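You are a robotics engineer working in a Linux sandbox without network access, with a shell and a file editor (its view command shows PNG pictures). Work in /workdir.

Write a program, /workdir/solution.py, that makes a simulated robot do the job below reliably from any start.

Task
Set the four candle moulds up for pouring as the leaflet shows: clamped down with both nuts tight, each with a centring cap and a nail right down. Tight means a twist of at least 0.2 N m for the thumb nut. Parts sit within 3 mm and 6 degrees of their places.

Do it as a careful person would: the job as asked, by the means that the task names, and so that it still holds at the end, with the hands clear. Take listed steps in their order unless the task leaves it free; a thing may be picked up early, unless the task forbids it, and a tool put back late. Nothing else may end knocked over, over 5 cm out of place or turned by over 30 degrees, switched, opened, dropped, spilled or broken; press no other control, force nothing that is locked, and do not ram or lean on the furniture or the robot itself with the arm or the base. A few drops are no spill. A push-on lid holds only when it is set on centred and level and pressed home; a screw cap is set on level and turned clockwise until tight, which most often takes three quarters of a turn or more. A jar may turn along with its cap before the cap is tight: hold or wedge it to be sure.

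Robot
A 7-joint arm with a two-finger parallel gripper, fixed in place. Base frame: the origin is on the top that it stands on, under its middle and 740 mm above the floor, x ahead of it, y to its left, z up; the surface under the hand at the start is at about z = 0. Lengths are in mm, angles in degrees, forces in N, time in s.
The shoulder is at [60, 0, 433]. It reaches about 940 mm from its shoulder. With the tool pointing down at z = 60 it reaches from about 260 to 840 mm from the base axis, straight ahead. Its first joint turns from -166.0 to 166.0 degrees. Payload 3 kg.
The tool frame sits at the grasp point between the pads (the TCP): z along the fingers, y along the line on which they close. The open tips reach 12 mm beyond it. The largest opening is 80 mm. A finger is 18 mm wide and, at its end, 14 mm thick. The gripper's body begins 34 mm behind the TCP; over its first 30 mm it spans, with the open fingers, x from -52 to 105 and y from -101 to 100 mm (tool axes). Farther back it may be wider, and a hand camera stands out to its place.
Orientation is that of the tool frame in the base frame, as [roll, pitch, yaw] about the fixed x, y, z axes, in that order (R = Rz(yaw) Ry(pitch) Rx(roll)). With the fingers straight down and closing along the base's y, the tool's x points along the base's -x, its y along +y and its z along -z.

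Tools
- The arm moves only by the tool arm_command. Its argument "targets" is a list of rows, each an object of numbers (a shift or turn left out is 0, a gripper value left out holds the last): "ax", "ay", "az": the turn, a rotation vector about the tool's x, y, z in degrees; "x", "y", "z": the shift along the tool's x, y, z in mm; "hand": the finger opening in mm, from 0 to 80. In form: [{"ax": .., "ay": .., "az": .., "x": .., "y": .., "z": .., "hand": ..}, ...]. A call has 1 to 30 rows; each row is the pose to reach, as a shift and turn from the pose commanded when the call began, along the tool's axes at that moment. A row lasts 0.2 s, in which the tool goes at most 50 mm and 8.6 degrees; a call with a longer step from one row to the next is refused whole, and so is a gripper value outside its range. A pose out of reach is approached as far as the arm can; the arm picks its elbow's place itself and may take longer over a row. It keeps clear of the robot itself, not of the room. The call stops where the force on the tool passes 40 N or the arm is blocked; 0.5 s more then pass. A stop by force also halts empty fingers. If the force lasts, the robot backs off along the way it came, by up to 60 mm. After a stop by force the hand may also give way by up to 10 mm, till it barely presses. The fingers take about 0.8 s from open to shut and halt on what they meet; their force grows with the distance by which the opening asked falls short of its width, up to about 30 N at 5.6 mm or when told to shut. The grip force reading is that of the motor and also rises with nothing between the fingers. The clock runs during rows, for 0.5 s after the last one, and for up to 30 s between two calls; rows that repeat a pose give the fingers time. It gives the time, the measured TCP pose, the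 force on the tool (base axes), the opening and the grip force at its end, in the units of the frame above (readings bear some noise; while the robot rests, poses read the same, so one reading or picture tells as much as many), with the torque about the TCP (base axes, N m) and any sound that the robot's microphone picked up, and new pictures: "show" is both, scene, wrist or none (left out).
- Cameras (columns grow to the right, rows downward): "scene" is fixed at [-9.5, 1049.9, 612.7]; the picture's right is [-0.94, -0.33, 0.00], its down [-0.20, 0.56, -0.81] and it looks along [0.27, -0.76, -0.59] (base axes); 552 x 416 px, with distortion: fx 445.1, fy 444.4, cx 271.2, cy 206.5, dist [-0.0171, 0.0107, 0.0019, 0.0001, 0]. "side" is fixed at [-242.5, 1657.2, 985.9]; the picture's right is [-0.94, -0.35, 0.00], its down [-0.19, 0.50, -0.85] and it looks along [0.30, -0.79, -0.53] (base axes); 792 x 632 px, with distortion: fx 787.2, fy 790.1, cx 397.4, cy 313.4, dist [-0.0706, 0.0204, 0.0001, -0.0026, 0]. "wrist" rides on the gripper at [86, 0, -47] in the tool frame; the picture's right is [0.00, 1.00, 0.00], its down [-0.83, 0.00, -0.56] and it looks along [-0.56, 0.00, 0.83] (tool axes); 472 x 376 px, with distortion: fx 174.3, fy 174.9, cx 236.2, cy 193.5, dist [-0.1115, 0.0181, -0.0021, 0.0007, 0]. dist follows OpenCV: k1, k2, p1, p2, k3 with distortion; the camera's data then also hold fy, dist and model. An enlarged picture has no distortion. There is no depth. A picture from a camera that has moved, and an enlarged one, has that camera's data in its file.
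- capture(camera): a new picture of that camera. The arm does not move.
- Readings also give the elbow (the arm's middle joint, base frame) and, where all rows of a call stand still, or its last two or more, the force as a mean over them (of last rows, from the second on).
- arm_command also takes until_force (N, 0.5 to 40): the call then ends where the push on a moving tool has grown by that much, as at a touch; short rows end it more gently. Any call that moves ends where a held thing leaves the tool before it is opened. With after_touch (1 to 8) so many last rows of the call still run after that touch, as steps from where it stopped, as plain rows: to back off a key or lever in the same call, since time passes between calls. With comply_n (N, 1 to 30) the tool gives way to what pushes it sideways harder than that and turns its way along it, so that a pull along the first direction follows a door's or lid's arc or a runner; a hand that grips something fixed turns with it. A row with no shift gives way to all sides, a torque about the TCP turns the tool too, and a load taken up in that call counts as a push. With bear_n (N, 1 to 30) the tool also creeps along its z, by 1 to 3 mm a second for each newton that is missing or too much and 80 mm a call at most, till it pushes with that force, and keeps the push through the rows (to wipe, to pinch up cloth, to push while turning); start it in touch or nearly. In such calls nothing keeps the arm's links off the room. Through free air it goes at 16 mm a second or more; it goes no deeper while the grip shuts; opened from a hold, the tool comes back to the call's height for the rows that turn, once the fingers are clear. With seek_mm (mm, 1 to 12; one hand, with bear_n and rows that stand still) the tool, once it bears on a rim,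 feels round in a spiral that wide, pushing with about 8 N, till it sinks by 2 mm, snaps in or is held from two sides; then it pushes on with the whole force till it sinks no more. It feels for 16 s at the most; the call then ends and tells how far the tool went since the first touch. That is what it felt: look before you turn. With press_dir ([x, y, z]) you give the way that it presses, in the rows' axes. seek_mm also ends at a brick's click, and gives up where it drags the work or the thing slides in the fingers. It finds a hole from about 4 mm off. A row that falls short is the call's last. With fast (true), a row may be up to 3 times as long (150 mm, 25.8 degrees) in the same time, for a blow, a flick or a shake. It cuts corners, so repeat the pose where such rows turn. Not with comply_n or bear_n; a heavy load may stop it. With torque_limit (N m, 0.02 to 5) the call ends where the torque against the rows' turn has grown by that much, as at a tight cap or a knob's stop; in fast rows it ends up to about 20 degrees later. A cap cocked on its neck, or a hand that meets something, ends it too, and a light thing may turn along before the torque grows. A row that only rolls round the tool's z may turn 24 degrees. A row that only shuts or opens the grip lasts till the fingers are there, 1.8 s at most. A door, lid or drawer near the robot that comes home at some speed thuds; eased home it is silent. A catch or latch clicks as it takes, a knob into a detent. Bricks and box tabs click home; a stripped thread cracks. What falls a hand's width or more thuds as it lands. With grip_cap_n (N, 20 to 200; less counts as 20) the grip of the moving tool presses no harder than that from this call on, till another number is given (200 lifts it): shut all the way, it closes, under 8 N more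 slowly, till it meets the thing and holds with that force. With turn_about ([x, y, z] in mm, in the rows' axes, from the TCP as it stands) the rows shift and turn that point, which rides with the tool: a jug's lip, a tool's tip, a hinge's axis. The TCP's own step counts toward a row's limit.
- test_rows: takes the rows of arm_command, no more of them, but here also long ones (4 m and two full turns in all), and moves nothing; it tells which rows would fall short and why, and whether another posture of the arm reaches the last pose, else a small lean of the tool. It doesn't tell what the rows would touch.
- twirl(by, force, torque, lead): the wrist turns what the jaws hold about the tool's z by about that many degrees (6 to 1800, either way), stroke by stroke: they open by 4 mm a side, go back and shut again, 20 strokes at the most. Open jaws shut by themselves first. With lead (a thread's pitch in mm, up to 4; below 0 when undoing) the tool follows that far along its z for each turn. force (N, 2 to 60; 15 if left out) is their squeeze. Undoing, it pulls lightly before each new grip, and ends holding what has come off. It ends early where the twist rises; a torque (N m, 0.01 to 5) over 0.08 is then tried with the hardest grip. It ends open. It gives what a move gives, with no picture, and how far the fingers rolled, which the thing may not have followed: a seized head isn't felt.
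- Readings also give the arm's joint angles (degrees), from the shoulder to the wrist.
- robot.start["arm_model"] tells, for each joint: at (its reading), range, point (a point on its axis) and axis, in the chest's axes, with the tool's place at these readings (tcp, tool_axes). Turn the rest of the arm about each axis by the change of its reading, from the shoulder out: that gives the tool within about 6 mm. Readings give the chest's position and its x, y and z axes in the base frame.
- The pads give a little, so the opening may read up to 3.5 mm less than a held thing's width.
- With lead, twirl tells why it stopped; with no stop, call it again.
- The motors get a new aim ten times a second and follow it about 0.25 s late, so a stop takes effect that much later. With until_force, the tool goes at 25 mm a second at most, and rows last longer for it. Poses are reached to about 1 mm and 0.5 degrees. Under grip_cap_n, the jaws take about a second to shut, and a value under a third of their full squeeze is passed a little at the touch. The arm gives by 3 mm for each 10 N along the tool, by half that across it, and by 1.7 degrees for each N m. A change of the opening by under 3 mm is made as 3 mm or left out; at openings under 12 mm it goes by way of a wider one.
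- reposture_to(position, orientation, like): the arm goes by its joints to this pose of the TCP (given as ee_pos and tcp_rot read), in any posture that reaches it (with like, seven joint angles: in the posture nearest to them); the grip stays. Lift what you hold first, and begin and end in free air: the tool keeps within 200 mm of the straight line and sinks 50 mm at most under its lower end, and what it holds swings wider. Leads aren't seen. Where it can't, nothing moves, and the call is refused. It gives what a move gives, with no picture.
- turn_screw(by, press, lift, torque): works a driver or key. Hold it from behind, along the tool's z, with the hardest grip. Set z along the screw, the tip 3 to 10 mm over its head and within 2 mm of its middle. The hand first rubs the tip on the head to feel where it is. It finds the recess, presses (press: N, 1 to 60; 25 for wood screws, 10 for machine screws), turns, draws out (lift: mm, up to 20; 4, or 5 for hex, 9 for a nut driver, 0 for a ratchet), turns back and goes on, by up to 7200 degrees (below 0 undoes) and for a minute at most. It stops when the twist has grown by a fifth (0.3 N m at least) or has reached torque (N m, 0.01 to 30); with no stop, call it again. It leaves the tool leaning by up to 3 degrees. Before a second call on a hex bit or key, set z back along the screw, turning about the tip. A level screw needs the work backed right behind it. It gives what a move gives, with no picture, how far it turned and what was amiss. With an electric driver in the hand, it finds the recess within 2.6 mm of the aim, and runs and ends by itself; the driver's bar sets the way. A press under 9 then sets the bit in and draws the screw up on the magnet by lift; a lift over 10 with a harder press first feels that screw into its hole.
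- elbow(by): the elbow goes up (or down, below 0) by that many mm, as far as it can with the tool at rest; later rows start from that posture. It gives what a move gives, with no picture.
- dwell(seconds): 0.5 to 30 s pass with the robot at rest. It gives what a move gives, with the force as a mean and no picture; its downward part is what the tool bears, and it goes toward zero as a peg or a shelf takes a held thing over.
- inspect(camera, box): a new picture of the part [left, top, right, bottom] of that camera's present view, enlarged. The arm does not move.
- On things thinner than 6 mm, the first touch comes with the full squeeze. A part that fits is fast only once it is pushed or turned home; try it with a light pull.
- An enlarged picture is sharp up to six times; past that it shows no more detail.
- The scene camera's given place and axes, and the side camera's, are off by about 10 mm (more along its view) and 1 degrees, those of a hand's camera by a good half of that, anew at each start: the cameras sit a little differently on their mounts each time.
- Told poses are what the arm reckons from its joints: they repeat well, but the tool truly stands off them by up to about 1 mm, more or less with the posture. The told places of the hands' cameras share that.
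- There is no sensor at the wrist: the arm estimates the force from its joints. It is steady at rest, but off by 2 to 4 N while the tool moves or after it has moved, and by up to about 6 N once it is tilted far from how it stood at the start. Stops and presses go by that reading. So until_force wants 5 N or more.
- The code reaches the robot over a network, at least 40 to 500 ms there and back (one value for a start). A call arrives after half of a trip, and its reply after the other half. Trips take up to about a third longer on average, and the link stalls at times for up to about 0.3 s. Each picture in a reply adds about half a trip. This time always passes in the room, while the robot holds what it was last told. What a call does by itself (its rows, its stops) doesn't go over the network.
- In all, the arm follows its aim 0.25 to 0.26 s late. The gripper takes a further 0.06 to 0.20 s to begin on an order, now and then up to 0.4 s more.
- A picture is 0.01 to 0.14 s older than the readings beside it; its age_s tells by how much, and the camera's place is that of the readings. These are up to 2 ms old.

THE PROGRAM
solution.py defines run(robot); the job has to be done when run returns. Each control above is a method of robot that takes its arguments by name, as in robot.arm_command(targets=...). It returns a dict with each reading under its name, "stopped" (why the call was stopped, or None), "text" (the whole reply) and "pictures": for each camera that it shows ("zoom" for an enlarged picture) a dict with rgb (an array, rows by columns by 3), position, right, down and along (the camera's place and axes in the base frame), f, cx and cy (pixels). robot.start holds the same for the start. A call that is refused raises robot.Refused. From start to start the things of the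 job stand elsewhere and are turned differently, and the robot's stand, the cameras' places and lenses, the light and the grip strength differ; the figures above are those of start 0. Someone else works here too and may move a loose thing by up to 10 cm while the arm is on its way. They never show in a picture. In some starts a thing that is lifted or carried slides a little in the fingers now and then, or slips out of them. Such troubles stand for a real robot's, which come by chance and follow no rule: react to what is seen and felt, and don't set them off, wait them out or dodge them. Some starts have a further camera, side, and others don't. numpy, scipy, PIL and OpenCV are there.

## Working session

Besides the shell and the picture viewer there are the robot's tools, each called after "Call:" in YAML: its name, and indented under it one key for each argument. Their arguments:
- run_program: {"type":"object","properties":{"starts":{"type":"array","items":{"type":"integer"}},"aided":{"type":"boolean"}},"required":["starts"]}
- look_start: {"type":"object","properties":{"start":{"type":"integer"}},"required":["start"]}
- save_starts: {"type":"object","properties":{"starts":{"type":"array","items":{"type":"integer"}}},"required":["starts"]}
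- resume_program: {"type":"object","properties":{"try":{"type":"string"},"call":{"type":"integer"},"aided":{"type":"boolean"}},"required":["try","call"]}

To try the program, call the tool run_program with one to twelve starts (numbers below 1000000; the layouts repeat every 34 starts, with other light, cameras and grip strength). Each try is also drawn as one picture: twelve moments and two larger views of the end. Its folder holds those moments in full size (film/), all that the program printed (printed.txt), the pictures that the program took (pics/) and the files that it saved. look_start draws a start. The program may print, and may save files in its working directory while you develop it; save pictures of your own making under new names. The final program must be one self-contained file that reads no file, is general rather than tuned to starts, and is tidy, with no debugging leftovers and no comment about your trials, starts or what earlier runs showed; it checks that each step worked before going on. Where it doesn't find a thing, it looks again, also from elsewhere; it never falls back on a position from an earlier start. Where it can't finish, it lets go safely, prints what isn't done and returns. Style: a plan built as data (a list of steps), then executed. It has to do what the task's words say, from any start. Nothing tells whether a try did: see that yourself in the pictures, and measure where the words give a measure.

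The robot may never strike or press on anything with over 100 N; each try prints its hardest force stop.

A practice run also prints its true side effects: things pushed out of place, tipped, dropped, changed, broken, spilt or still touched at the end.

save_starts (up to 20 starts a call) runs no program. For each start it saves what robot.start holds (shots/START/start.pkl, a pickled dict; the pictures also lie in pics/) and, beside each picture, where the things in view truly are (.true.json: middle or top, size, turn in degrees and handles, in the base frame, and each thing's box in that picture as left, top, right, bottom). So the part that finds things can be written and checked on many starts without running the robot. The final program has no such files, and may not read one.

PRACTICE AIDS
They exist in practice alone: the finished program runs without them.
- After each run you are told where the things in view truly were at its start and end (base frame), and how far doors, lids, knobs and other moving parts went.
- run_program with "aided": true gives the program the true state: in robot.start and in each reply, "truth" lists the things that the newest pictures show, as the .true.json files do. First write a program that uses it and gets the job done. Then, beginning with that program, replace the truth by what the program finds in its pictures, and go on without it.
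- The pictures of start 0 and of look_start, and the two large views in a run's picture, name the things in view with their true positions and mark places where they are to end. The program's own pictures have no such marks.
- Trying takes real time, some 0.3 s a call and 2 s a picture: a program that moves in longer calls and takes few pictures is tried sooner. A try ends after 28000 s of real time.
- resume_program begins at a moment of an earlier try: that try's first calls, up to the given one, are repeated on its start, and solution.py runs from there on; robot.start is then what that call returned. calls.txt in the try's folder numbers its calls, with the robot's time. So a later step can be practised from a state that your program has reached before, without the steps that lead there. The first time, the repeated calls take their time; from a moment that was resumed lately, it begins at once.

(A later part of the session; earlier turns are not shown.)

```bash
cd /workdir && wc -l src/*.py dev/*.py && cat src/s0_head.py src/s1_geometry.py src/s2_shapes.py
```

```text
    26 src/s0_head.py
   242 src/s1_geometry.py
    80 src/s2_shapes.py
   270 src/s3_vision.py
   105 src/s4_kinematics.py
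   168 src/s5_planning.py
   107 src/s6_arm.py
   212 src/s7_bench.py
   330 src/s8_job.py
    42 dev/base.py
     6 dev/build.py
    60 dev/dbg.py
    24 dev/kin0.py
  1556 dev/lib.py
    10 dev/m1.py
    51 dev/m2.py
    38 dev/m3.py
    11 dev/m4.py
    43 dev/mock.py
    21 dev/off.py
    14 dev/sheet.py
    35 dev/t2.py
    24 dev/t3.py
    20 dev/t4.py
    10 dev/t5.py
    16 dev/t6.py
    11 dev/t7.py
    17 dev/t_anchor.py
    10 dev/t_leaf.py
   112 dev/vis0.py
    78 dev/x1.py
    87 dev/x2.py
    80 dev/x3.py
    79 dev/x4.py
    43 dev/x5.py
  4038 total
"""Sets four candle moulds up for pouring, in the order that the leaflet shows.

The parts are found by fitting their edges to the wrist camera's pictures. Each is gripped in a way
that the arm can reach and that clears the things around, measured again in the hand, lowered by
touch and checked. Lengths are in mm, angles in degrees, forces in N.
"""
import heapq
import itertools
from contextlib import suppress
from functools import cached_property
from typing import NamedTuple

import cv2
import numpy as np
from numpy.linalg import inv, norm
from scipy.optimize import least_squares
from scipy.spatial import Delaunay, cKDTree
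from scipy.spatial.transform import Rotation


class Setback(Exception):
    """An attempt failed in a way that a fresh look and another try may mend."""


class Refusal(Setback):
    """The robot would not take a call."""
# ---------------------------------------------------------------------------------------- geometry

UP = np.array([0.0, 0.0, 1.0])


def pose(rotation, position):
    T = np.eye(4)
    T[:3, :3], T[:3, 3] = rotation, position
    return T


def motion(v):
    """The transform (or a stack of them) for a shift and a rotation vector, six numbers in all."""
    v = np.asarray(v, float)
    T = np.tile(np.eye(4), v.shape[:-1] + (1, 1))
    T[..., :3, :3] = Rotation.from_rotvec(v[..., 3:], degrees=True).as_matrix()
    T[..., :3, 3] = v[..., :3]
    return T


def motion_of(T):
    return np.r_[T[:3, 3], Rotation.from_matrix(T[:3, :3]).as_rotvec(degrees=True)]


def at(x=0.0, y=0.0, z=0.0, yaw=0.0):
    return motion([x, y, z, 0, 0, yaw])


def pitched(angle):
    return motion([0, 0, 0, 0, angle, 0])


def raised(T, by):
    return at(z=by) @ T


def apply(T, points):
    return np.asarray(points, float) @ T[:3, :3].T + T[:3, 3]


def unit(v):
    return v / np.maximum(norm(v, axis=-1, keepdims=True), 1e-12)


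def wrapped(angle, period=360):
    return (angle + period / 2) % period - period / 2


def heading(v):
    return np.degrees(np.arctan2(v[1], v[0]))


def yaw_of(T):
    return heading(T[:3, 0])


def tilt_of(T):
    return np.degrees(np.arccos(np.clip(T[2, 2], -1, 1)))


def flattened(T, z=0):
    return at(*T[:2, 3], z, yaw_of(T))


def grid(*axes):
    return np.stack(np.meshgrid(*axes, indexing="ij"), -1).reshape(-1, len(axes)).astype(float)


def spread(half, step):
    """Evenly spaced values from -half to half, zero among them, at most a step apart."""
    return np.linspace(-half, half, 2 * int(np.ceil(half / step)) + 1)


class Prism:
    """An upright cylinder (size: radius) or block (size: half sides) with holes (x, y, radius)."""

    def __init__(self, z0, z1, size, centre=(0, 0), holes=()):
        self.z0, self.z1, self.size, self.holes = z0, z1, size, list(holes)
        self.centre = np.array(centre, float)
        self.round = np.isscalar(size)

    def distance(self, points):
        x, y, z = points.T
        dx, dy = x - self.centre[0], y - self.centre[1]
        if self.round:
            d = np.hypot(dx, dy) - self.size
        else:
            d = np.maximum(abs(dx) - self.size[0], abs(dy) - self.size[1])
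        for hx, hy, radius in self.holes:
            d = np.maximum(d, radius - np.hypot(x - hx, y - hy))
        return np.maximum(d, np.maximum(self.z0 - z, z - self.z1))

    def crossed(self, points, rays, length):
        """How much material lies on each of these rays."""
        def slab(k, low, high):
            a, b = (low - points[:, k]) / rays[:, k], (high - points[:, k]) / rays[:, k]
            return np.minimum(a, b), np.maximum(a, b)

        def disc(centre, radius):
            q = points[:, :2] - centre
            a, b = (rays[:, :2] ** 2).sum(1), (q * rays[:, :2]).sum(1)
            root = np.sqrt(np.maximum(b * b - a * ((q * q).sum(1) - radius ** 2), 0))
            return (-b - root) / a, (-b + root) / a

        if self.round:
            spans = [disc(self.centre, self.size)]
        else:
            spans = [slab(k, c - h, c + h) for k, (c, h) in enumerate(zip(self.centre, self.size))]
        enter, leave = 0, length
        for a, b in spans + [slab(2, self.z0, self.z1)]:
            enter, leave = np.maximum(enter, a), np.minimum(leave, b)
        inside = np.maximum(leave - enter, 0)
        for x, y, radius in self.holes if inside.any() else ():
            a, b = disc((x, y), radius)
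            inside -= np.maximum(np.minimum(leave, b) - np.maximum(enter, a), 0)
        return inside

    def outline(self, step, least=16):
        """Points and directions along the edges of the cross-section."""
        points, tangents = [], []
        for x, y, radius in self.holes + ([(*self.centre, self.size)] if self.round else []):
            n = max(least, int(2 * np.pi * radius / step))
            a = (np.arange(n) + 0.5) * 2 * np.pi / n
            points.append(np.c_[x + radius * np.cos(a), y + radius * np.sin(a)])
            tangents.append(np.c_[-np.sin(a), np.cos(a)])
        if not self.round:
            corners = self.centre + np.array([[1, 1], [-1, 1], [-1, -1], [1, -1]]) * self.size
            for a, b in zip(corners, np.roll(corners, -1, 0)):
                n = max(2, int(norm(b - a) / step))
                points.append(a + np.outer((np.arange(n) + 0.5) / n, b - a))
                tangents.append(np.tile(unit(b - a), (n, 1)))
        return np.vstack(points), np.vstack(tangents)

    def skin(self, step):
        """Points all over the sides and the top."""
        rim = self.outline(step, least=6)[0]
        levels = np.linspace(self.z0, self.z1, int((self.z1 - self.z0) / (2 * step)) + 2)
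        hx, hy = np.broadcast_to(self.size, 2)
        top = grid(self.centre[0] + spread(hx, 2 * step), self.centre[1] + spread(hy, 2 * step),
                   [self.z1])
        sides = [np.c_[rim, np.full(len(rim), z)] for z in levels]
        return np.vstack(sides + [top[self.distance(top) < 0.01]])


class Shape:
    """A solid made of prisms, with points a step apart along its sharp outer edges."""

    def __init__(self, step, *prisms):
        self.step, self.prisms = step, prisms
        points, tangents = [], []
        for prism in prisms:
            rim, along = prism.outline(step)
            for z in (prism.z0, prism.z1):
                points.append(np.c_[rim, np.full(len(rim), z)])
                tangents.append(np.c_[along, np.zeros(len(rim))])
        points, tangents = np.vstack(points), np.vstack(tangents)
        across = np.cross(tangents, UP)
        filled = sum(self.distance(points + 0.05 * (a * across + b * UP)) < 0
                     for a in (-1, 1) for b in (-1, 1))
        self.points, self.tangents = points[filled == 1], tangents[filled == 1]
        self.skin = np.vstack([prism.skin(max(step, 4)) for prism in prisms])
        self.middle = UP * (self.skin[:, 2].min() + self.skin[:, 2].max()) / 2
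        self.radius = norm(self.skin - self.middle, axis=1).max()

    def distance(self, points):
        return np.min([prism.distance(points) for prism in self.prisms], 0)

    def resting(self, turn):
        """The pose in which, turned so, it stands on z = 0 with its middle over the origin."""
        x, y, _ = apply(turn, self.middle)
        return at(-x, -y, -apply(turn, self.skin)[:, 2].min()) @ turn

    def hides(self, points, eye):
        length = norm(eye - points, axis=1)
        rays = unit(eye - points + 1e-6)
        hidden = norm(np.cross(self.middle - points, rays), axis=1) < self.radius + 1
        if hidden.any():
            near = points[hidden], rays[hidden], length[hidden]
            hidden[hidden] = sum(prism.crossed(*near) for prism in self.prisms) > 0.2
        return hidden

    def edges(self, eye):
        """The sharp edges, and the outlines that the round sides have from this eye."""
        points, tangents = [self.points], [self.tangents]
        for prism in self.prisms:
            to_eye = eye[:2] - prism.centre
            n = int((prism.z1 - prism.z0) / self.step)
            if prism.round and n and norm(to_eye) > 1.1 * prism.size:
                levels = prism.z0 + (np.arange(n) + 0.5) / n * (prism.z1 - prism.z0)
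                for side in (-1, 1):
                    a = np.radians(heading(to_eye)) + side * np.arccos(prism.size / norm(to_eye))
                    foot = prism.centre + prism.size * np.array([np.cos(a), np.sin(a)])
                    points.append(np.c_[np.tile(foot, (n, 1)), levels])
                    tangents.append(np.tile(UP, (n, 1)))
        return np.vstack(points), np.vstack(tangents)


class Body:
    """A shape at a pose in the base frame."""

    def __init__(self, shape, T):
        self.shape, self.T = shape, T

    @property
    def middle(self):
        return apply(self.T, self.shape.middle)

    @property
    def skin(self):
        return apply(self.T, self.shape.skin)

    def moved(self, change):
        return Body(self.shape, change @ self.T)

    def distance(self, points):
        return self.shape.distance(apply(inv(self.T), points))

    def overlaps(self, other):
        return other.distance(np.vstack([self.skin, (self.skin + self.middle) / 2])).min() < -2


def around(bodies, margin):
    """Points that enclose these bodies with a margin."""
    points = np.vstack([body.skin[::5] for body in bodies])
    return (points[:, None] + margin * np.vstack([np.eye(3), -np.eye(3)])).reshape(-1, 3)


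def clearance(bodies, points):
    """How far each point is from these bodies and from the bench."""
    return np.min([body.distance(points) for body in bodies] + [points[:, 2]], 0)


def square(centre, half, step, levels=(0,)):
    return grid(centre[0] + spread(half, step), centre[1] + spread(half, step), levels)


def footings(bodies, centre, half, step):
    """Spots in a square round the centre where a thing may lie: on the bench or on a flat body."""
    levels = {round(body.T[2, 3] + prism.z1) for body in bodies if tilt_of(body.T) < 3
              for prism in body.shape.prisms if not prism.round and min(prism.size) > 20}
    spots = square(centre, half, step, [0, *levels])
    return spots[(clearance(bodies, spots - UP) < 0) & (clearance(bodies, spots + 2 * UP) > 0)]
# ------------------------------------------------------------------------------- the things' shapes

RECESSES = [(x, y) for x in (-37, 37) for y in (-37, 37)]
STUDS = [(-90, 0), (90, 0)]
SLEEVES = [(x, -46) for x in (-67.5, -22.5, 22.5, 67.5)]
BOARD_TOP = 9


def tube(z0, z1, radius, bore, centre=(0, 0)):
    return Prism(z0, z1, radius, centre, [(*centre, bore)])


def block(xs, ys, zs):
    return Prism(*zs, (np.ptp(xs) / 2, np.ptp(ys) / 2), (np.mean(xs), np.mean(ys)))


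PLATE = Shape(4, Prism(0, 10, (110, 75)),
              Prism(10, 21, (110, 75), holes=[(*c, 26.75) for c in RECESSES]),
              *[Prism(21, 85, 3.8, c) for c in STUDS], *[Prism(85, 86, 3, c) for c in STUDS])
MOULD = Shape(3, Prism(0, 1.4, 24.6), tube(1.4, 52, 26, 18.9), tube(52, 66.5, 22.5, 18.9),
              tube(66.5, 68, 21, 18.9))
CLAMP = Shape(4, Prism(0, 6, (105, 70), holes=[(*c, 23.5) for c in RECESSES]
                       + [(*c, 4.9) for c in STUDS]), Prism(6, 31, 8.9), Prism(31, 32, 7.7))
NUT = Shape(1.5, tube(0, 5, 8, 4.3), tube(5, 16, 13.3, 4.3))
CAP = Shape(2.5, tube(0, 7, 26, 23), tube(7, 11, 26, 20.5),
            Prism(7, 10.2, (21, 3.8), holes=[(0, 0, 4)]), tube(7, 20, 7.5, 2.2),
            tube(20, 23, 7.5, 5.2))
NAIL = Shape(3, Prism(0, 98.5, 1.95), Prism(98.5, 100, 4.3))
BOARD = Shape(6, Prism(0, BOARD_TOP, (115, 140)))
RACK = Shape(4, *BOARD.prisms, *[tube(BOARD_TOP, 39, 9, 2.6, c) for c in SLEEVES])
LEAFLET = Shape(8, Prism(0, 2, (210, 148)))
STAND = Shape(6, block((-200, 148), (-136, 216), (64, 100)))


def gripper(opening):
    """The fingers and the hand's body in the tool frame."""
    inner = opening / 2
    fingers = [block((-half, half), (side * (inner + a), side * (inner + b)), zs)
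               for side in (-1, 1) for half, a, b, zs in
               ((9, 0, 14.5, (-6, 12)), (10.5, 5, 22, (-16, -6)), (10.5, 5, 26.5, (-34, -16)))]
    return fingers + [block((-20, 20), (-101, 101), (-50, -34)),
                      block((-25, 25), (-102, 102), (-75, -50)),
                      block((-32, 32), (-104, 104), (-120, -75))]


HAND_FITTINGS = [block((-52, -20), (-21, 21), (-92, -47)), block((78, 108), (-17, 17), (-60, -43)),
                 block((78, 120), (-17, 17), (-88, -55)), block((25, 90), (-8, 8), (-112, -70))]


class Kind(NamedTuple):
    """A sort of part."""

    name: str
    shape: Shape
    number: int
    holds: list  # Where the pads may take it: height, width, and how much higher they may sit.
    entry: float  # How deep its seat guides it.
    tilts: tuple  # How it may lie when it has fallen over.
    keyed: bool = False  # Whether it has a long axis to be lined up.
    drops: tuple = (0,)  # How far above its seat it may be let go.

    def rests(self, tilts, step):
        """Its poses on the ground at these tilts, turned so that its rim goes round by steps."""
        step = np.degrees(1.5 * step / self.shape.radius)
        return [at(yaw=yaw) @ self.shape.resting(pitched(tilt)) for tilt in tilts
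                for yaw in np.arange(0, 360 if tilt % 180 else 180 if self.keyed else 1, step)]


CLAMPS = Kind("clamp plate", CLAMP, 1, [(19, 18, 4)], 24, (6, 15), keyed=True)
MOULDS = Kind("mould", MOULD, 4, [(62.5, 44.5, 3), (42, 51.5, 1)], 11, (90, 180, 12))
CAPS = Kind("cap", CAP, 4, [(21.5, 14.5, 4.5), (6, 51.5, 8)], 7, (15, 147, 180, 90), keyed=True)
NUTS = Kind("nut", NUT, 2, [(12.5, 25, 6)], 11, (14, 32, 50, 70, 90, 180))
NAILS = Kind("nail", NAIL, 4, [(86.5, 3.7, 1), (83, 3.7, 11)], 80, (89, 84, 75), drops=(6, 10, 14))
KINDS = [CLAMPS, MOULDS, CAPS, NAILS, NUTS]


class Part(Body):
    def __init__(self, kind, T):
        super().__init__(kind.shape, T)
        self.kind = kind
```

```bash
cd /workdir && cat src/s3_vision.py src/s4_kinematics.py
```

```text
# ------------------------------------------------------------------------------------------ vision

DIRECTIONS = 16


class Camera:
    """A lens, and how far the camera truly sits off its told place."""

    def __init__(self, picture):
        self.matrix = np.array([[picture["f"], 0, picture["cx"] - 0.5],
                                [0, picture.get("fy", picture["f"]), picture["cy"] - 0.5],
                                [0, 0, 1]])
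        self.distortion = np.array(picture.get("dist", np.zeros(5)), float)
        self.size = np.array(picture["rgb"].shape[1::-1])
        self.error = np.eye(4)

    def box_round(self, points):
        """The part of the picture that holds these points, given in the camera's frame."""
        slopes = points[:, :2] / np.maximum(points[:, 2:], 1)
        slopes *= np.minimum(1, 2 / np.maximum(norm(slopes, axis=1, keepdims=True), 1e-9))
        pixels = cv2.projectPoints(np.c_[slopes, np.ones(len(slopes))], np.zeros(3), np.zeros(3),
                                   self.matrix, self.distortion)[0][:, 0]
        low, high = np.clip([pixels.min(0), pixels.max(0)], 0, self.size)
        size = np.maximum(high - low, self.size / 6)
        low = np.clip((low + high - size) / 2, 0, self.size - size)
        return [int(v) for v in np.r_[low, low + size]]


def told_pose(picture):
    axes = np.array([picture["right"], picture["down"], picture["along"]]).T
    return pose(Rotation.from_matrix(axes).as_matrix(), picture["position"])


def visible_edges(group, eye, screens=(), most=None):
    """The points and directions of the group's edges that nothing hides from the eye."""
    points, tangents = [], []
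    for body in group:
        p, t = body.shape.edges(apply(inv(body.T), eye))
        points.append(apply(body.T, p))
        tangents.append(t @ body.T[:3, :3].T)
    points, tangents = np.vstack(points), np.vstack(tangents)
    keep = np.arange(0, len(points), max(1, len(points) // most) if most else 1)
    for body in [*group, *screens]:
        local = inv(body.T)
        keep = keep[~body.shape.hides(apply(local, points[keep]), apply(local, eye))]
    return points[keep], tangents[keep]


def peaks(rated, places, apart, most):
    """The indices of the best rated places, no two of them nearer than apart."""
    rated, found = np.array(rated, float), []
    while len(found) < most and np.isfinite(rated).any():
        found.append(rated.argmax())
        rated[norm(places - places[found[-1]], axis=1) < apart] = -np.inf
    return found


class View:
    """A picture without distortion, with the bodies (the hand) that stood in front of the lens."""

    def __init__(self, picture, camera, screens=()):
        lens = Camera(picture)
        self.rgb = np.ascontiguousarray(picture["rgb"], np.uint8)
        if lens.distortion.any():
            self.rgb = cv2.undistort(self.rgb, lens.matrix, lens.distortion)
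        self.matrix, self.size = lens.matrix, lens.size
        self.told, self.camera, self.screens = told_pose(picture), camera, list(screens)
        self.smooth = cv2.GaussianBlur(self.rgb.astype(np.float32), (0, 0), 0.8)

    @property
    def T(self):
        return self.told @ self.camera.error

    @property
    def eye(self):
        return self.T[:3, 3]

    @cached_property
    def edge_distance(self):
        """For each direction and pixel, how far the nearest edge of that direction is."""
        tones = 32 * np.sqrt(self.smooth + 30)
        gx, gy = (cv2.Scharr(tones, cv2.CV_32F, *order) for order in ((1, 0), (0, 1)))
        xx, xy, yy = (gx * gx).mean(2), (gx * gy).mean(2), (gy * gy).mean(2)
        across, strength = np.arctan2(2 * xy, xx - yy) / 2, np.sqrt(xx + yy)
        least = max(50, 4 * np.percentile(strength, 25))
        edges = cv2.Canny((strength * np.cos(across)).astype(np.int16),
                          (strength * np.sin(across)).astype(np.int16), least, 1.6 * least,
                          L2gradient=True) > 0
        sector = (across / np.pi + 0.5) * DIRECTIONS
        masks = [edges & (abs(wrapped(sector - k, DIRECTIONS)) < 1.4) for k in range(DIRECTIONS)]
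        return np.array([np.minimum(cv2.distanceTransform(np.uint8(~m), cv2.DIST_L2, 3), 999)
                         for m in masks])

    def project(self, points):
        """Pixels of these points, and the pixels per mm there."""
        T = self.T
        q = (points - T[:3, 3]) @ (T[:3, :3] @ self.matrix.T)
        depth = np.maximum(q[..., 2], 1e-3)
        return q[..., :2] / depth[..., None], self.matrix[0, 0] / depth

    def shows(self, pixels, margin=3):
        return ((pixels >= margin) & (pixels < self.size - 1 - margin)).all(-1)

    def slopes(self, points, tangents):
        return unit(self.project(points + 0.1 * tangents)[0] - self.project(points)[0])

    def edges_of(self, group, others=(), most=None):
        """The points and directions of the group's edges that can be seen in this view."""
        points, tangents = visible_edges(group, self.eye, [*self.screens, *others], most)
        shown = self.shows(self.project(points)[0])
        return points[shown], tangents[shown]

    def sectors(self, points, tangents):
        dx, dy = np.moveaxis(self.slopes(points, tangents), -1, 0)
        return np.rint(np.arctan2(dy, dx) / np.pi * DIRECTIONS).astype(int) % DIRECTIONS

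    def agreement(self, points, tangents, slack):
        """For each point, from 0 to 1, whether an edge of its direction lies within slack mm."""
        pixels, scale = self.project(points)
        column, row = np.moveaxis(np.rint(np.clip(pixels, 0, self.size - 1)).astype(int), -1, 0)
        gap = self.edge_distance[self.sectors(points, tangents), row, column]
        return np.maximum(1 - (gap / (1.8 + slack * scale)) ** 2, 0) * self.shows(pixels)

    def scan(self, group, rests, spots, step):
        """Ratings and poses that stand out when the group, in each rest, is put on each spot."""
        pixels, scale = self.project(spots)
        shown = self.shows(pixels)
        if not shown.any():
            return []
        spots, slack = spots[shown], 1.5 + 0.7 * step * np.median(scale[shown])
        maps = np.maximum(1 - (self.edge_distance / np.float32(slack)) ** 2, 0)
        maps -= 0.7 * np.array([cv2.blur(layer, (int(10 * slack),) * 2) for layer in maps])
        maps[:, [0, -1]] = maps[:, :, [0, -1]] = 0
        to_pixels = self.T[:3, :3] @ self.matrix.T
        tiles = np.unique((spots - spots.min(0)) // (40 * step), axis=0, return_inverse=True)[1]
        found = []
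        for tile in range(tiles.max() + 1):
            here = spots[tiles.ravel() == tile]
            middle, rated = here.mean(0), []
            shifts = np.float32((here - middle) @ to_pixels).T[:, None]
            for rest in rests:
                bodies = [body.moved(at(*middle) @ rest) for body in group]
                points, tangents = visible_edges(bodies, self.eye, most=140)
                u, v, depth = np.float32((points - self.eye) @ to_pixels).T[..., None] + shifts
                column, row = (np.int32(np.clip(a / np.maximum(depth, 1) + 0.5, 0, int(n) - 1))
                               for a, n in zip((u, v), self.size))
                rated.append(maps[self.sectors(points, tangents)[:, None], row, column].mean(0))
            best, rated = np.argmax(rated, 0), np.max(rated, 0)
            places = np.c_[here / step, 4 * np.array(rests)[best, :3, 2]]
            found += [(rated[k], at(*here[k]) @ rests[best[k]]) for k in peaks(rated, places, 4, 8)]
        return found

    def snap(self, points, tangents, reach):
        """The picture's edges within reach mm of these: the points, pixels, normals and scales."""
        pixels, scale = self.project(points)
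        normals = self.slopes(points, tangents)[:, ::-1] * [1, -1]
        reach = np.minimum(1.5 + reach * scale, 30)
        steps = spread(np.ceil(reach.max()) + 1, 0.5)
        lines = (pixels[:, None] + normals[:, None] * steps[:, None]).astype(np.float32)
        profile = cv2.remap(self.smooth, lines, None, cv2.INTER_CUBIC,
                            borderMode=cv2.BORDER_REPLICATE)
        slope, steps = norm(profile[:, 2:] - profile[:, :-2], axis=2), steps[2:-2]
        a, b, c = slope[:, :-2], slope[:, 1:-1], slope[:, 2:]
        nearness = np.maximum(1 - (steps / (1.2 * reach[:, None])) ** 2, 0)
        merit = ((b >= a) & (b > c) & (b > 4)) * np.sqrt(b) * nearness
        best = np.arange(len(points)), merit.argmax(1)
        a, b, c, found = a[best], b[best], c[best], merit[best] > 0
        offset = steps[best[1]] + 0.25 * (a - c) / np.minimum(a - 2 * b + c, -1e-6)
        pixels = pixels + normals * offset[:, None]
        return points[found], pixels[found], normals[found], scale[found]


def ratings(views, group, changes, slack, others=(), most=None):
    """For each of these changes of the group's pose, the share of its edges that are seen there."""
    total, count = np.zeros(len(changes)), 0
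    turns = changes[:, :3, :3].transpose(0, 2, 1)
    for view in views:
        points, tangents = view.edges_of(group, others, most)
        if len(points):
            moved = points @ turns + changes[:, None, :3, 3]
            total += view.agreement(moved, tangents @ turns, slack).sum(1)
            count += len(points)
    return total / (count + 6)


def support(views, group, others=()):
    return ratings(views, group, np.eye(4)[None], 0.2, others)[0]


def refine(views, group, frame, play, reach, others=()):
    """The change of the group's pose that lays its edges on the pictures'.

    play tells how far it is likely to be off along and about the frame's axes; 0 holds it fixed.
    """
    play, x = np.asarray(play, float), np.zeros(6)
    reaches = np.geomspace(max(reach, 0.3), 0.3, 4 + int(reach))
    for reach in [*reaches, 0.25]:
        change = frame @ motion(x * play) @ inv(frame)
        origin, axes = (change @ frame)[:3, 3], frame[:3, :3]
        rows, misses = [np.zeros((0, 6))], [np.zeros(0)]
        for view in views:
            points, tangents = view.edges_of([body.moved(change) for body in group], others)
            if len(points):
                points, pixels, normals, scale = view.snap(points, tangents, reach)
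                normals = normals / (0.4 + 0.35 * reach * scale[:, None])
                here = view.project(points)[0]
                shifts = [*axes.T, *(np.radians(np.cross(a, points - origin)) for a in axes.T)]
                rows.append(np.transpose([((view.project(points + 0.01 * s)[0] - here)
                                           * normals).sum(1) for s in shifts]) * 100 * play)
                misses.append(((pixels - here) * normals).sum(1))
        rows, misses, step = np.vstack(rows), np.concatenate(misses), np.zeros(6)
        trust = 30 / max(len(misses), 30)
        for _ in range(6):
            weighted = rows.T * trust / (1 + (misses - rows @ step) ** 2)
            step = np.linalg.solve(weighted @ rows + np.eye(6), weighted @ misses - x)
        x += step
    return frame @ motion(x * play) @ inv(frame)


def locate(views, group, frame, spans, play, others=(), step=1.5, tries=3):
    """Searches within spans (along and about the frame's axes); gives the change and its support."""
    size = max(norm(body.middle - frame[:3, 3]) + 0.7 * body.shape.radius for body in group)
    steps = [step] * 3 + [np.degrees(step / size)] * 3
    offsets = grid(*[spread(span, s) for span, s in zip(spans, steps)])
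    changes = frame @ motion(offsets) @ inv(frame)
    rated = ratings(views, group, changes, 0.7 * step, others, most=250)
    results = []
    for start in changes[peaks(rated, offsets / steps, 1.9, tries)]:
        moved = [body.moved(start) for body in group]
        change = refine(views, moved, start @ frame, play, step, others) @ start
        results.append((change, support(views, [body.moved(change) for body in group], others)))
    return max(results, key=lambda result: result[1])


def sightings(views, group, rests, spots, step, others=(), most=8, rise=1):
    """The likeliest poses of the group in these rests near these spots, best supported first.

    rise tells how far its height is likely to be off.
    """
    found = [hit for view in views for hit in view.scan(group, rests, spots, step)]
    middles = np.reshape([apply(T, group[0].shape.middle) for _, T in found], (-1, 3))
    axes = np.reshape([T[:3, 2] for _, T in found], (-1, 3))
    turn = min(np.degrees(step / group[0].shape.radius), 8)
    results = []
    for k in peaks([rating for rating, _ in found], np.c_[middles / step, 4 * axes], 3, most):
        T = found[k][1]
        tip = turn * (1 < tilt_of(T) < 179)
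        change, share = locate(views, [body.moved(T) for body in group], at(*middles[k]),
                               [step, step, step * (tip > 0), 0, 0, turn],
                               [step, step, rise + tip / 2, tip, tip, turn], others, step / 2, 1)
        results.append((share, change @ T))
    return sorted(results, key=lambda result: -result[0])


def calibrate(camera, views, plate, others):
    """Fits the camera's error and the plate's place together, from views of it from all sides."""
    for reach in (6, 5, 4, 3, 2, 1.5, 1, 0.6, 0.4, 0.3):
        seen = [(view, view.edges_of([plate], others)) for view in views]
        matches = [(view, view.snap(*edges, reach)) for view, edges in seen if len(edges[0])]
        error, T = camera.error, plate.T

        def misses(x):
            camera.error, plate.T = error @ motion(x[:6]), T @ at(x[6], x[7], 0, x[8])
            change = plate.T @ inv(T)
            return np.concatenate(
                [((view.project(apply(change, points))[0] - pixels) * normals).sum(1)
                 / (0.3 + 0.3 * reach * scale) for view, (points, pixels, normals, scale) in matches]
                + [motion_of(camera.error) / [10, 10, 10, 1.5, 1.5, 1.5]])

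        misses(least_squares(misses, np.zeros(9), loss="cauchy", max_nfev=12).x)
# -------------------------------------------------------------------------------------- kinematics

SHOULDER = np.array([60.0, 0.0, 433.0])
UPPER_ARM, ELBOW_OFFSET, FOREARM, WRIST_OFFSET, TOOL_LENGTH = 316, 82.5, 384, 88, 207.1
LINKS = [SHOULDER, (0, 0, 0), (0, 0, UPPER_ARM), (ELBOW_OFFSET, 0, 0), (-ELBOW_OFFSET, 0, FOREARM),
         (0, 0, 0), (-WRIST_OFFSET, 0, 0)]
LIMITS = np.array([[-164, -99, -164, 6, -164, -33, -209], [164, 99, 164, 174, 164, 179, 119]])

# Balls that cover the arm from the elbow on: joint frame (7 is the tool's), x, y, z, radius.
ARM_BALLS = np.array([(2, 0, 0, -80, 62), (3, 0, -55, 0, 60), (3, 0, 55, 0, 60),
                      (4, 0, 0, -300, 60), (4, 0, 0, -220, 60), (4, 0, 55, -150, 45),
                      (4, 0, 80, -80, 35), (4, 0, 70, 0, 55), (5, 0, 0, 0, 52),
                      (6, 0, 0, -35, 48), (6, 0, 0, 20, 48), (6, 0, 0, 70, 46),
                      (6, 0, -60, 80, 32)], float)
HAND_BALLS = np.array([(7, 0, y, z, 30) for y in (-78, -39, 0, 39, 78) for z in (-58, -92)]
                      + [(7, 98, 0, -65, 26), (7, -34, 0, -68, 27)], float)
# Upright parts of the robot itself (its column, its foot, its mast): x, y, top, radius.
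COLUMNS = np.array([(60, 0, 330, 66), (60, 0, 140, 74), (-20, 0, 160, 78), (-165, 165, 2000, 45)])


def frames_of(joints):
    """For each row of joint angles, the frames of the seven joints and of the tool."""
    q = np.radians(np.atleast_2d(joints))
    T, frames = np.eye(4), []
    for k, link in enumerate(LINKS):
        i, j = (2, 0) if k % 2 else (0, 1)
        turn = np.tile(pose(np.eye(3), link), (len(q), 1, 1))
        turn[:, i, i] = turn[:, j, j] = np.cos(q[:, k])
        turn[:, j, i], turn[:, i, j] = np.sin(q[:, k]), -np.sin(q[:, k])
        T = T @ turn
        frames.append(T)
    return np.stack(frames + [T @ pose(np.eye(3), TOOL_LENGTH * UP)], 1)


def room_to_limits(joints):
    return np.minimum(joints - LIMITS[0], LIMITS[1] - joints)


def postures(T):
    """Joint angles that put the tool at T, for every other degree of the last joint."""
    def dot(a, b):
        return (a * b).sum(-1, keepdims=True)

    def angle(a, b, about):
        return np.arctan2(dot(np.cross(a, b), about), dot(a, b))

    x, y, z, position = T[:3].T
    j7, wrist_side, shoulder_side = grid(np.radians(np.arange(*LIMITS[:, 6], 2)),
                                         (-1, 1), (-1, 1)).T[..., None]
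    back = np.cos(j7) * x - np.sin(j7) * y
    wrist = position - TOOL_LENGTH * z + WRIST_OFFSET * back - SHOULDER
    span, wrist = norm(wrist, axis=1, keepdims=True), unit(wrist)
    upper, fore = np.hypot([UPPER_ARM, FOREARM], ELBOW_OFFSET)
    upper_kink, fore_kink = np.arctan2(ELBOW_OFFSET, [UPPER_ARM, FOREARM])
    with np.errstate(invalid="ignore"):
        j4 = (np.pi + upper_kink + fore_kink
              - np.arccos((upper ** 2 + fore ** 2 - span ** 2) / (2 * upper * fore)))
        slant = fore_kink + np.arccos((fore ** 2 + span ** 2 - upper ** 2) / (2 * fore * span))
        a, b = dot(wrist, z), -dot(wrist, back)
        j6 = np.arctan2(b, a) + wrist_side * np.arccos(np.cos(slant) / np.hypot(a, b))
        axis5 = np.cos(j6) * z - np.sin(j6) * back
        axis4 = unit(np.cross(wrist, axis5))
        axis3 = np.cos(j4) * axis5 - np.sin(j4) * np.cross(axis4, axis5)
        j1 = np.arctan2(shoulder_side * axis3[:, 1:2], shoulder_side * axis3[:, :1])
        j2 = shoulder_side * np.arccos(axis3[:, 2:])
        j3 = angle(np.c_[-np.sin(j1), np.cos(j1), 0 * j1], axis4, axis3)
        j5 = angle(axis4, np.cross(z, back), axis5)
        joints = np.degrees(np.c_[j1, j2, j3, j4, j5, wrapped(j6, 2 * np.pi), j7])
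        return joints[(room_to_limits(joints) > 1).all(1)]


def follow(joints, start, goal):
    """The postures that these become as the tool goes straight from start to goal."""
    way = motion_of(inv(start) @ goal)
    n = 1 + int(max(norm(way[:3]) / 15, norm(way[3:]) / 8))
    joints = np.array(joints, float, ndmin=2)
    for share in [*np.arange(1, n + 1) / n, 1, 1]:
        aim, frames = start @ motion(share * way), frames_of(joints)
        tool = frames[:, 7]
        axes = np.stack([frames[:, k, :3, 1 if k % 2 else 2] for k in range(7)], 1)
        levers = tool[:, None, :3, 3] - frames[:, :7, :3, 3]
        jacobian = np.concatenate([np.radians(np.cross(axes, levers)), axes], 2)
        turn = Rotation.from_matrix(aim[:3, :3] @ tool[:, :3, :3].transpose(0, 2, 1))
        miss = np.c_[aim[:3, 3] - tool[:, :3, 3], turn.as_rotvec(degrees=True)]
        square = jacobian.transpose(0, 2, 1) @ jacobian + 1e-3 * np.eye(6)
        joints = joints + (jacobian @ np.linalg.solve(square, miss[..., None]))[..., 0]
    return joints


def ball_centres(frames, balls):
    local = np.c_[balls[:, 1:4], np.ones(len(balls))]
    return np.einsum("nbij,bj->nbi", frames[:, balls[:, 0].astype(int), :3], local)


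def self_clearance(frames):
    """How far the forearm, wrist and hand stay from the rest of the robot."""
    balls = np.vstack([ARM_BALLS, HAND_BALLS])
    centres, radii = ball_centres(frames, balls), balls[:, 4]
    gaps = [np.hypot(norm(centres[..., :2] - (x, y), axis=2), np.maximum(centres[..., 2] - top, 0))
            - radius for x, y, top, radius in COLUMNS]
    shoulder = np.array([(0, 0, 62, 0, 62), (0, 0, 0, 0, 62), (0, 0, -62, 0, 62),
                         (0, 0, -45, -65, 62), (1, 0, 45, 65, 62)], float)
    for centre, radius in zip(ball_centres(frames, shoulder).transpose(1, 0, 2), shoulder[:, 4]):
        gaps.append(norm(centres - centre[:, None], axis=2) - radius)
    return (np.min(gaps, 0) - radii).min(1)
```

```bash
cd /workdir && cat src/s5_planning.py src/s6_arm.py
```

```text
# ---------------------------------------------------------------------------------------- planning

FINGERS_DOWN = np.diag([1.0, -1.0, -1.0, 1.0])
PAD_MIDDLE = 3
LEANS = (0, 15, 25, 35, 45, 55, 65, 80, 100, 120, 135, 155, 180)


def grip_pose(height, yaw, lean=0):
    """The tool with its pads at a height on the z axis and its camera toward yaw.

    A lean above zero tips the hand away from the camera's side.
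    """
    return at(0, 0, height, yaw) @ FINGERS_DOWN @ pitched(lean) @ at(z=-PAD_MIDDLE)


def lean_of(T):
    return 180 - tilt_of(T)


def grasps(part, bodies):
    """The ways to take a part among these bodies, as (cost, tool pose, width), easiest first."""
    near = [body for body in bodies if body.distance(part.skin).min() < 30] + [part]
    downhill = heading(part.T[2, :2]) if tilt_of(part.T) > 5 else 0
    found = []
    for rank, (height, width, leeway) in enumerate(part.kind.holds):
        pads = np.vstack([piece.skin(4) for piece in gripper(width + 4.5)[0:6:3]])
        rises = np.arange(0, leeway, 0.5)
        for yaw, lean, side in itertools.product(range(0, 360, 15), LEANS, (-1, 1)):
            T = part.T @ grip_pose(height, downhill + yaw, side * lean)
            if lean_of(T) < 68 and abs(T[2, 1]) < 0.27 and (lean % 180 or side > 0):
                points = apply(T, pads) + rises[:, None, None] * UP
                free = clearance(near, points.reshape(-1, 3)).reshape(len(rises), -1).min(1) > 1.1
                if free.any():
                    found.append((rank + lean_cost(T), raised(T, rises[free.argmax()]), width))
    return sorted(found, key=lambda grasp: grasp[0])


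def lean_cost(T):
    return lean_of(T) / 40 + (lean_of(T) / 60) ** 2


def shortfall(value, least, ample):
    """A cost that is 0 from ample up, 1 at least, and infinite below that."""
    return np.where(value < least, np.inf, (np.maximum(ample - value, 0) / (ample - least)) ** 2)


class Space:
    """The free space among a set of bodies."""

    def __init__(self, bodies):
        self.cloud = np.vstack([body.skin for body in bodies])
        self.tree, self.known = cKDTree(self.cloud), {}

    def near(self, T, middle, radius):
        return apply(inv(T), self.cloud[self.tree.query_ball_point(apply(T, middle), radius)])

    def hand_gaps(self, T, opening):
        """The room left round the fingers, and round the rest of the hand."""
        points = self.near(T, (20, 0, -50), 160)
        points = points[(points[:, 2] < 40) & (points[:, 0] > -80)]
        gaps = []
        for piece in gripper(opening) + HAND_FITTINGS:
            middle = apply(T, (*piece.centre, (piece.z0 + piece.z1) / 2))
            height = middle[2] - abs(T[2, :3]) @ (*piece.size, (piece.z1 - piece.z0) / 2)
            gaps.append(min(piece.distance(points).min(initial=25), height))
        return min(gaps[:6]), min(gaps[6:])

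    def body_gap(self, shape, T):
        return shape.distance(self.near(T, shape.middle, shape.radius + 25)).min(initial=25)

    def arm_gaps(self, frames):
        gaps = self.tree.query(ball_centres(frames, ARM_BALLS), distance_upper_bound=130)[0]
        return (gaps - ARM_BALLS[:, 4]).min(1)

    def posture_costs(self, joints):
        frames = frames_of(joints)
        awkward = (joints[:, 2] / 150) ** 2 + (joints[:, 4] / 200) ** 2
        stretched = shortfall(joints[:, 3], 36, 55)
        return (awkward + stretched + 1.5 * shortfall(room_to_limits(joints), 3, 24).sum(1)
                + 3 * shortfall(self_clearance(frames), 14, 50)
                + 3 * shortfall(self.arm_gaps(frames), 12, 50))

    def ways_through(self, poses):
        """The postures from which the tool can go straight through these poses, and their costs."""
        first = joints = postures(poses[0])
        cost = np.zeros(len(first))
        for start, goal in zip([None, *poses], poses):
            if not len(cost):
                break
            if start is not None:
                joints = follow(joints, start, goal)
                cost[norm(frames_of(joints)[:, 7, :3, 3] - goal[:3, 3], axis=1) > 1] = np.inf
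            cost = cost + self.posture_costs(joints) / len(poses)
            keep = np.isfinite(cost)
            first, joints, cost = first[keep], joints[keep], cost[keep]
        return first, cost

    def hand_cost(self, poses, opening):
        fingers, hand = np.transpose([self.hand_gaps(T, opening) for T in poses])
        return (1.5 * shortfall(fingers, 0.5, 5) + 2 * shortfall(hand, 4, 18)).max()

    def recall(self, method, poses, *arguments):
        """What a method gives for these poses, worked out once for all that are nearly the same."""
        rounded = np.rint(np.array(poses)[:, :3] * [12, 12, 12, 0.7]).astype(int)
        key = method.__name__, rounded.tobytes(), arguments
            self.known[key] = method(poses, *arguments)

    def cheapest(self, options, opening, present, bound=np.inf):
        """The best of these (cost, poses, label) options, as (total cost, posture, label)."""
        best = (bound, None, None)
        for cost, poses, label in sorted(options, key=lambda option: option[0]):
            if cost < best[0]:
                cost += self.recall(self.hand_cost, poses, opening)
            if cost < best[0]:
                first, costs = self.recall(self.ways_through, poses)
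                costs = cost + costs + 0.5 * abs(first - present).max(1, initial=0) / 180
                if costs.min(initial=np.inf) < best[0]:
                    best = (costs.min(), first[costs.argmin()], label)
        return best

    def is_clear(self, start, goal, opening, load):
        """Whether the arm can swing between two postures; load is a body in the tool frame."""
        n = 2 + int(abs(goal - start).max() / 1.5)
        frames = frames_of(np.linspace(start, goal, n))
        if self_clearance(frames).min() < 12 or self.arm_gaps(frames).min() < 10:
            return False

        def gap(T):
            carried = self.body_gap(load.shape, T @ load.T) if load else np.inf
            return min(carried, *self.hand_gaps(T, opening))

        tools = frames[:, 7]
        needed = min(15, gap(tools[0]) - 1, gap(tools[-1]) - 1)
        order = sorted(range(n), key=lambda k: k % 8)
        return all(gap(tools[k]) >= needed for k in order)

    def stopovers(self, start, goal):
        """Postures above the two ends of a swing and above its middle."""
        level = frames_of([start, goal])[:, 7, 2, 3].max()
        for joints in np.linspace(start, goal, 3):
            T = frames_of(joints)[0, 7]
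            for rise, out in grid((5, 35, 70, 120, 190), (0, 50, -50, 120)):
                shift = at(*out * unit(T[:2, 3] - SHOULDER[:2]), level + rise - T[2, 3])
                choices, costs = self.ways_through([shift @ T])
                if len(choices):
                    yield choices[np.argmin(costs + norm(choices - joints, axis=1) / 10)]

    def route(self, start, goal, opening, load):
        """Postures that lead clear of everything to the goal, over a higher way where need be."""
        if self.is_clear(start, goal, opening, load):
            return [goal]
        nodes = np.array([start, goal, *self.stopovers(start, goal)])
        lengths = norm(nodes[:, None] - nodes, axis=2) + 8 * (1 - np.eye(len(nodes)))
        queue, reached = [(0, 0, (0,))], set()
        while queue:
            _, length, way = heapq.heappop(queue)
            end = way[-1]
            if end in reached or end and not self.is_clear(*nodes[list(way[-2:])], opening, load):
                continue
            if end == 1:
                return nodes[list(way[1:])]
            reached.add(end)
            for k in set(range(len(nodes))) - reached:
                longer = length + lengths[end, k]
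                heapq.heappush(queue, (longer + lengths[k, 1], longer, (*way, k)))
        raise Setback("the arm has no clear way there")
# --------------------------------------------------------------------------------------- the robot


class Arm:
    """The robot's controls in terms of poses in the base frame."""

    def __init__(self, robot):
        self.robot, self.reading = robot, robot.start
        pictures = robot.start["pictures"]
        self.cameras = {name: Camera(picture) for name, picture in pictures.items()}
        self.camera, self.mount = self.cameras["wrist"], inv(self.T) @ told_pose(pictures["wrist"])
        self.aim = self.T
        self.load, self.load_width = None, 0  # The held part, posed in the tool frame.

    @property
    def T(self):
        rotation = Rotation.from_euler("xyz", self.reading["tcp_rot"], degrees=True)
        return pose(rotation.as_matrix(), self.reading["ee_pos"])

    @property
    def joints(self):
        return np.array(self.reading["joint angles"], float)

    @property
    def opening(self):
        return self.reading["width"]

    def call(self, control, aim=None, **arguments):
        """Calls a control; aim is the pose that it leaves commanded unless it is stopped."""
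        try:
            reply = getattr(self.robot, control)(**arguments)
        except self.robot.Refused as refusal:
            raise Refusal(f"{control} was refused: {refusal}") from refusal
        if "ee_pos" in reply:
            self.reading = reply
            arrived = aim is not None and norm(motion_of(inv(aim) @ self.T)) < 2.5
            self.aim = aim if arrived and not reply["stopped"] else self.T
            if self.load and self.opening < self.load_width / 2:
                name, self.load = self.load.kind.name, None
                raise Setback(f"the {name} has left the fingers")
        return reply

    def rows(self, steps, hand=None, **options):
        rows = [dict(zip(("x", "y", "z", "ax", "ay", "az"), map(float, step))) for step in steps]
        if hand is not None:
            rows = [dict(row, hand=float(hand)) for row in rows]
        return self.call("arm_command", self.aim @ motion(steps[-1]), targets=rows, **options)

    def move(self, T, step=20, **options):
        """Goes straight to T, by step mm a row."""
        way = motion_of(inv(self.aim) @ T)
        n = min(1 + int(max(norm(way[:3]) / step, norm(way[3:]) / 7)), 30)
        return self.rows([way * (k + 1) / n for k in range(n)], **options)

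    def feel(self, T, force, step=5):
        """Goes slowly toward T; tells whether something was met on the way."""
        return bool(self.move(T, step, until_force=force)["stopped"])

    def lift(self, by):
        if self.move(raised(self.T, by))["stopped"]:
            raise Setback("the hand was stopped on its way up")

    def set_opening(self, opening):
        if abs(opening - self.opening) > 1.5:
            self.rows(np.zeros((2, 6)), hand=np.clip(opening, 0, 80))

    def swing(self, joints, splits=2):
        """Goes by the joints to this posture, in shorter stretches if the whole is refused."""
        T = frames_of(joints)[0, 7]
        angles = Rotation.from_matrix(T[:3, :3]).as_euler("xyz", degrees=True)
        try:
            reply = self.call("reposture_to", T, position=T[:3, 3].tolist(),
                              orientation=angles.tolist(), like=joints.tolist())
        except Refusal:
            if not splits:
                raise
            for stage in ((self.joints + joints) / 2, joints):
                self.swing(stage, splits - 1)
        else:
            if reply["stopped"] or norm(self.T[:3, 3] - T[:3, 3]) > 15:
                raise Setback(f"the arm fell short: {reply['stopped']}")

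    def screens(self):
        hand = Body(Shape(30, *gripper(self.opening)), self.T)
        return [hand, self.load.moved(self.T)] if self.load else [hand]

    def glance(self, name):
        """A camera's whole picture."""
        picture = self.call("capture", camera=name)["pictures"][name]
        return View(picture, self.cameras[name], self.screens())

    def enlarge(self, box):
        picture = self.call("inspect", camera="wrist", box=[int(v) for v in box])["pictures"]["zoom"]
        return View(picture, self.camera, self.screens())

    def box_round(self, points):
        return self.camera.box_round(apply(inv(self.T @ self.mount @ self.camera.error), points))

    def look(self, points):
        """The wrist camera's picture, enlarged to these points."""
        return self.enlarge(self.box_round(points))

    def look_closely(self, points):
        """Four overlapping pictures that together show these points."""
        low, high = np.reshape(self.box_round(points), (2, 2))
        corners = low + grid((0, 0.4), (0, 0.4)) * (high - low)
        return [self.enlarge(np.r_[corner, corner + 0.6 * (high - low)]) for corner in corners]
```

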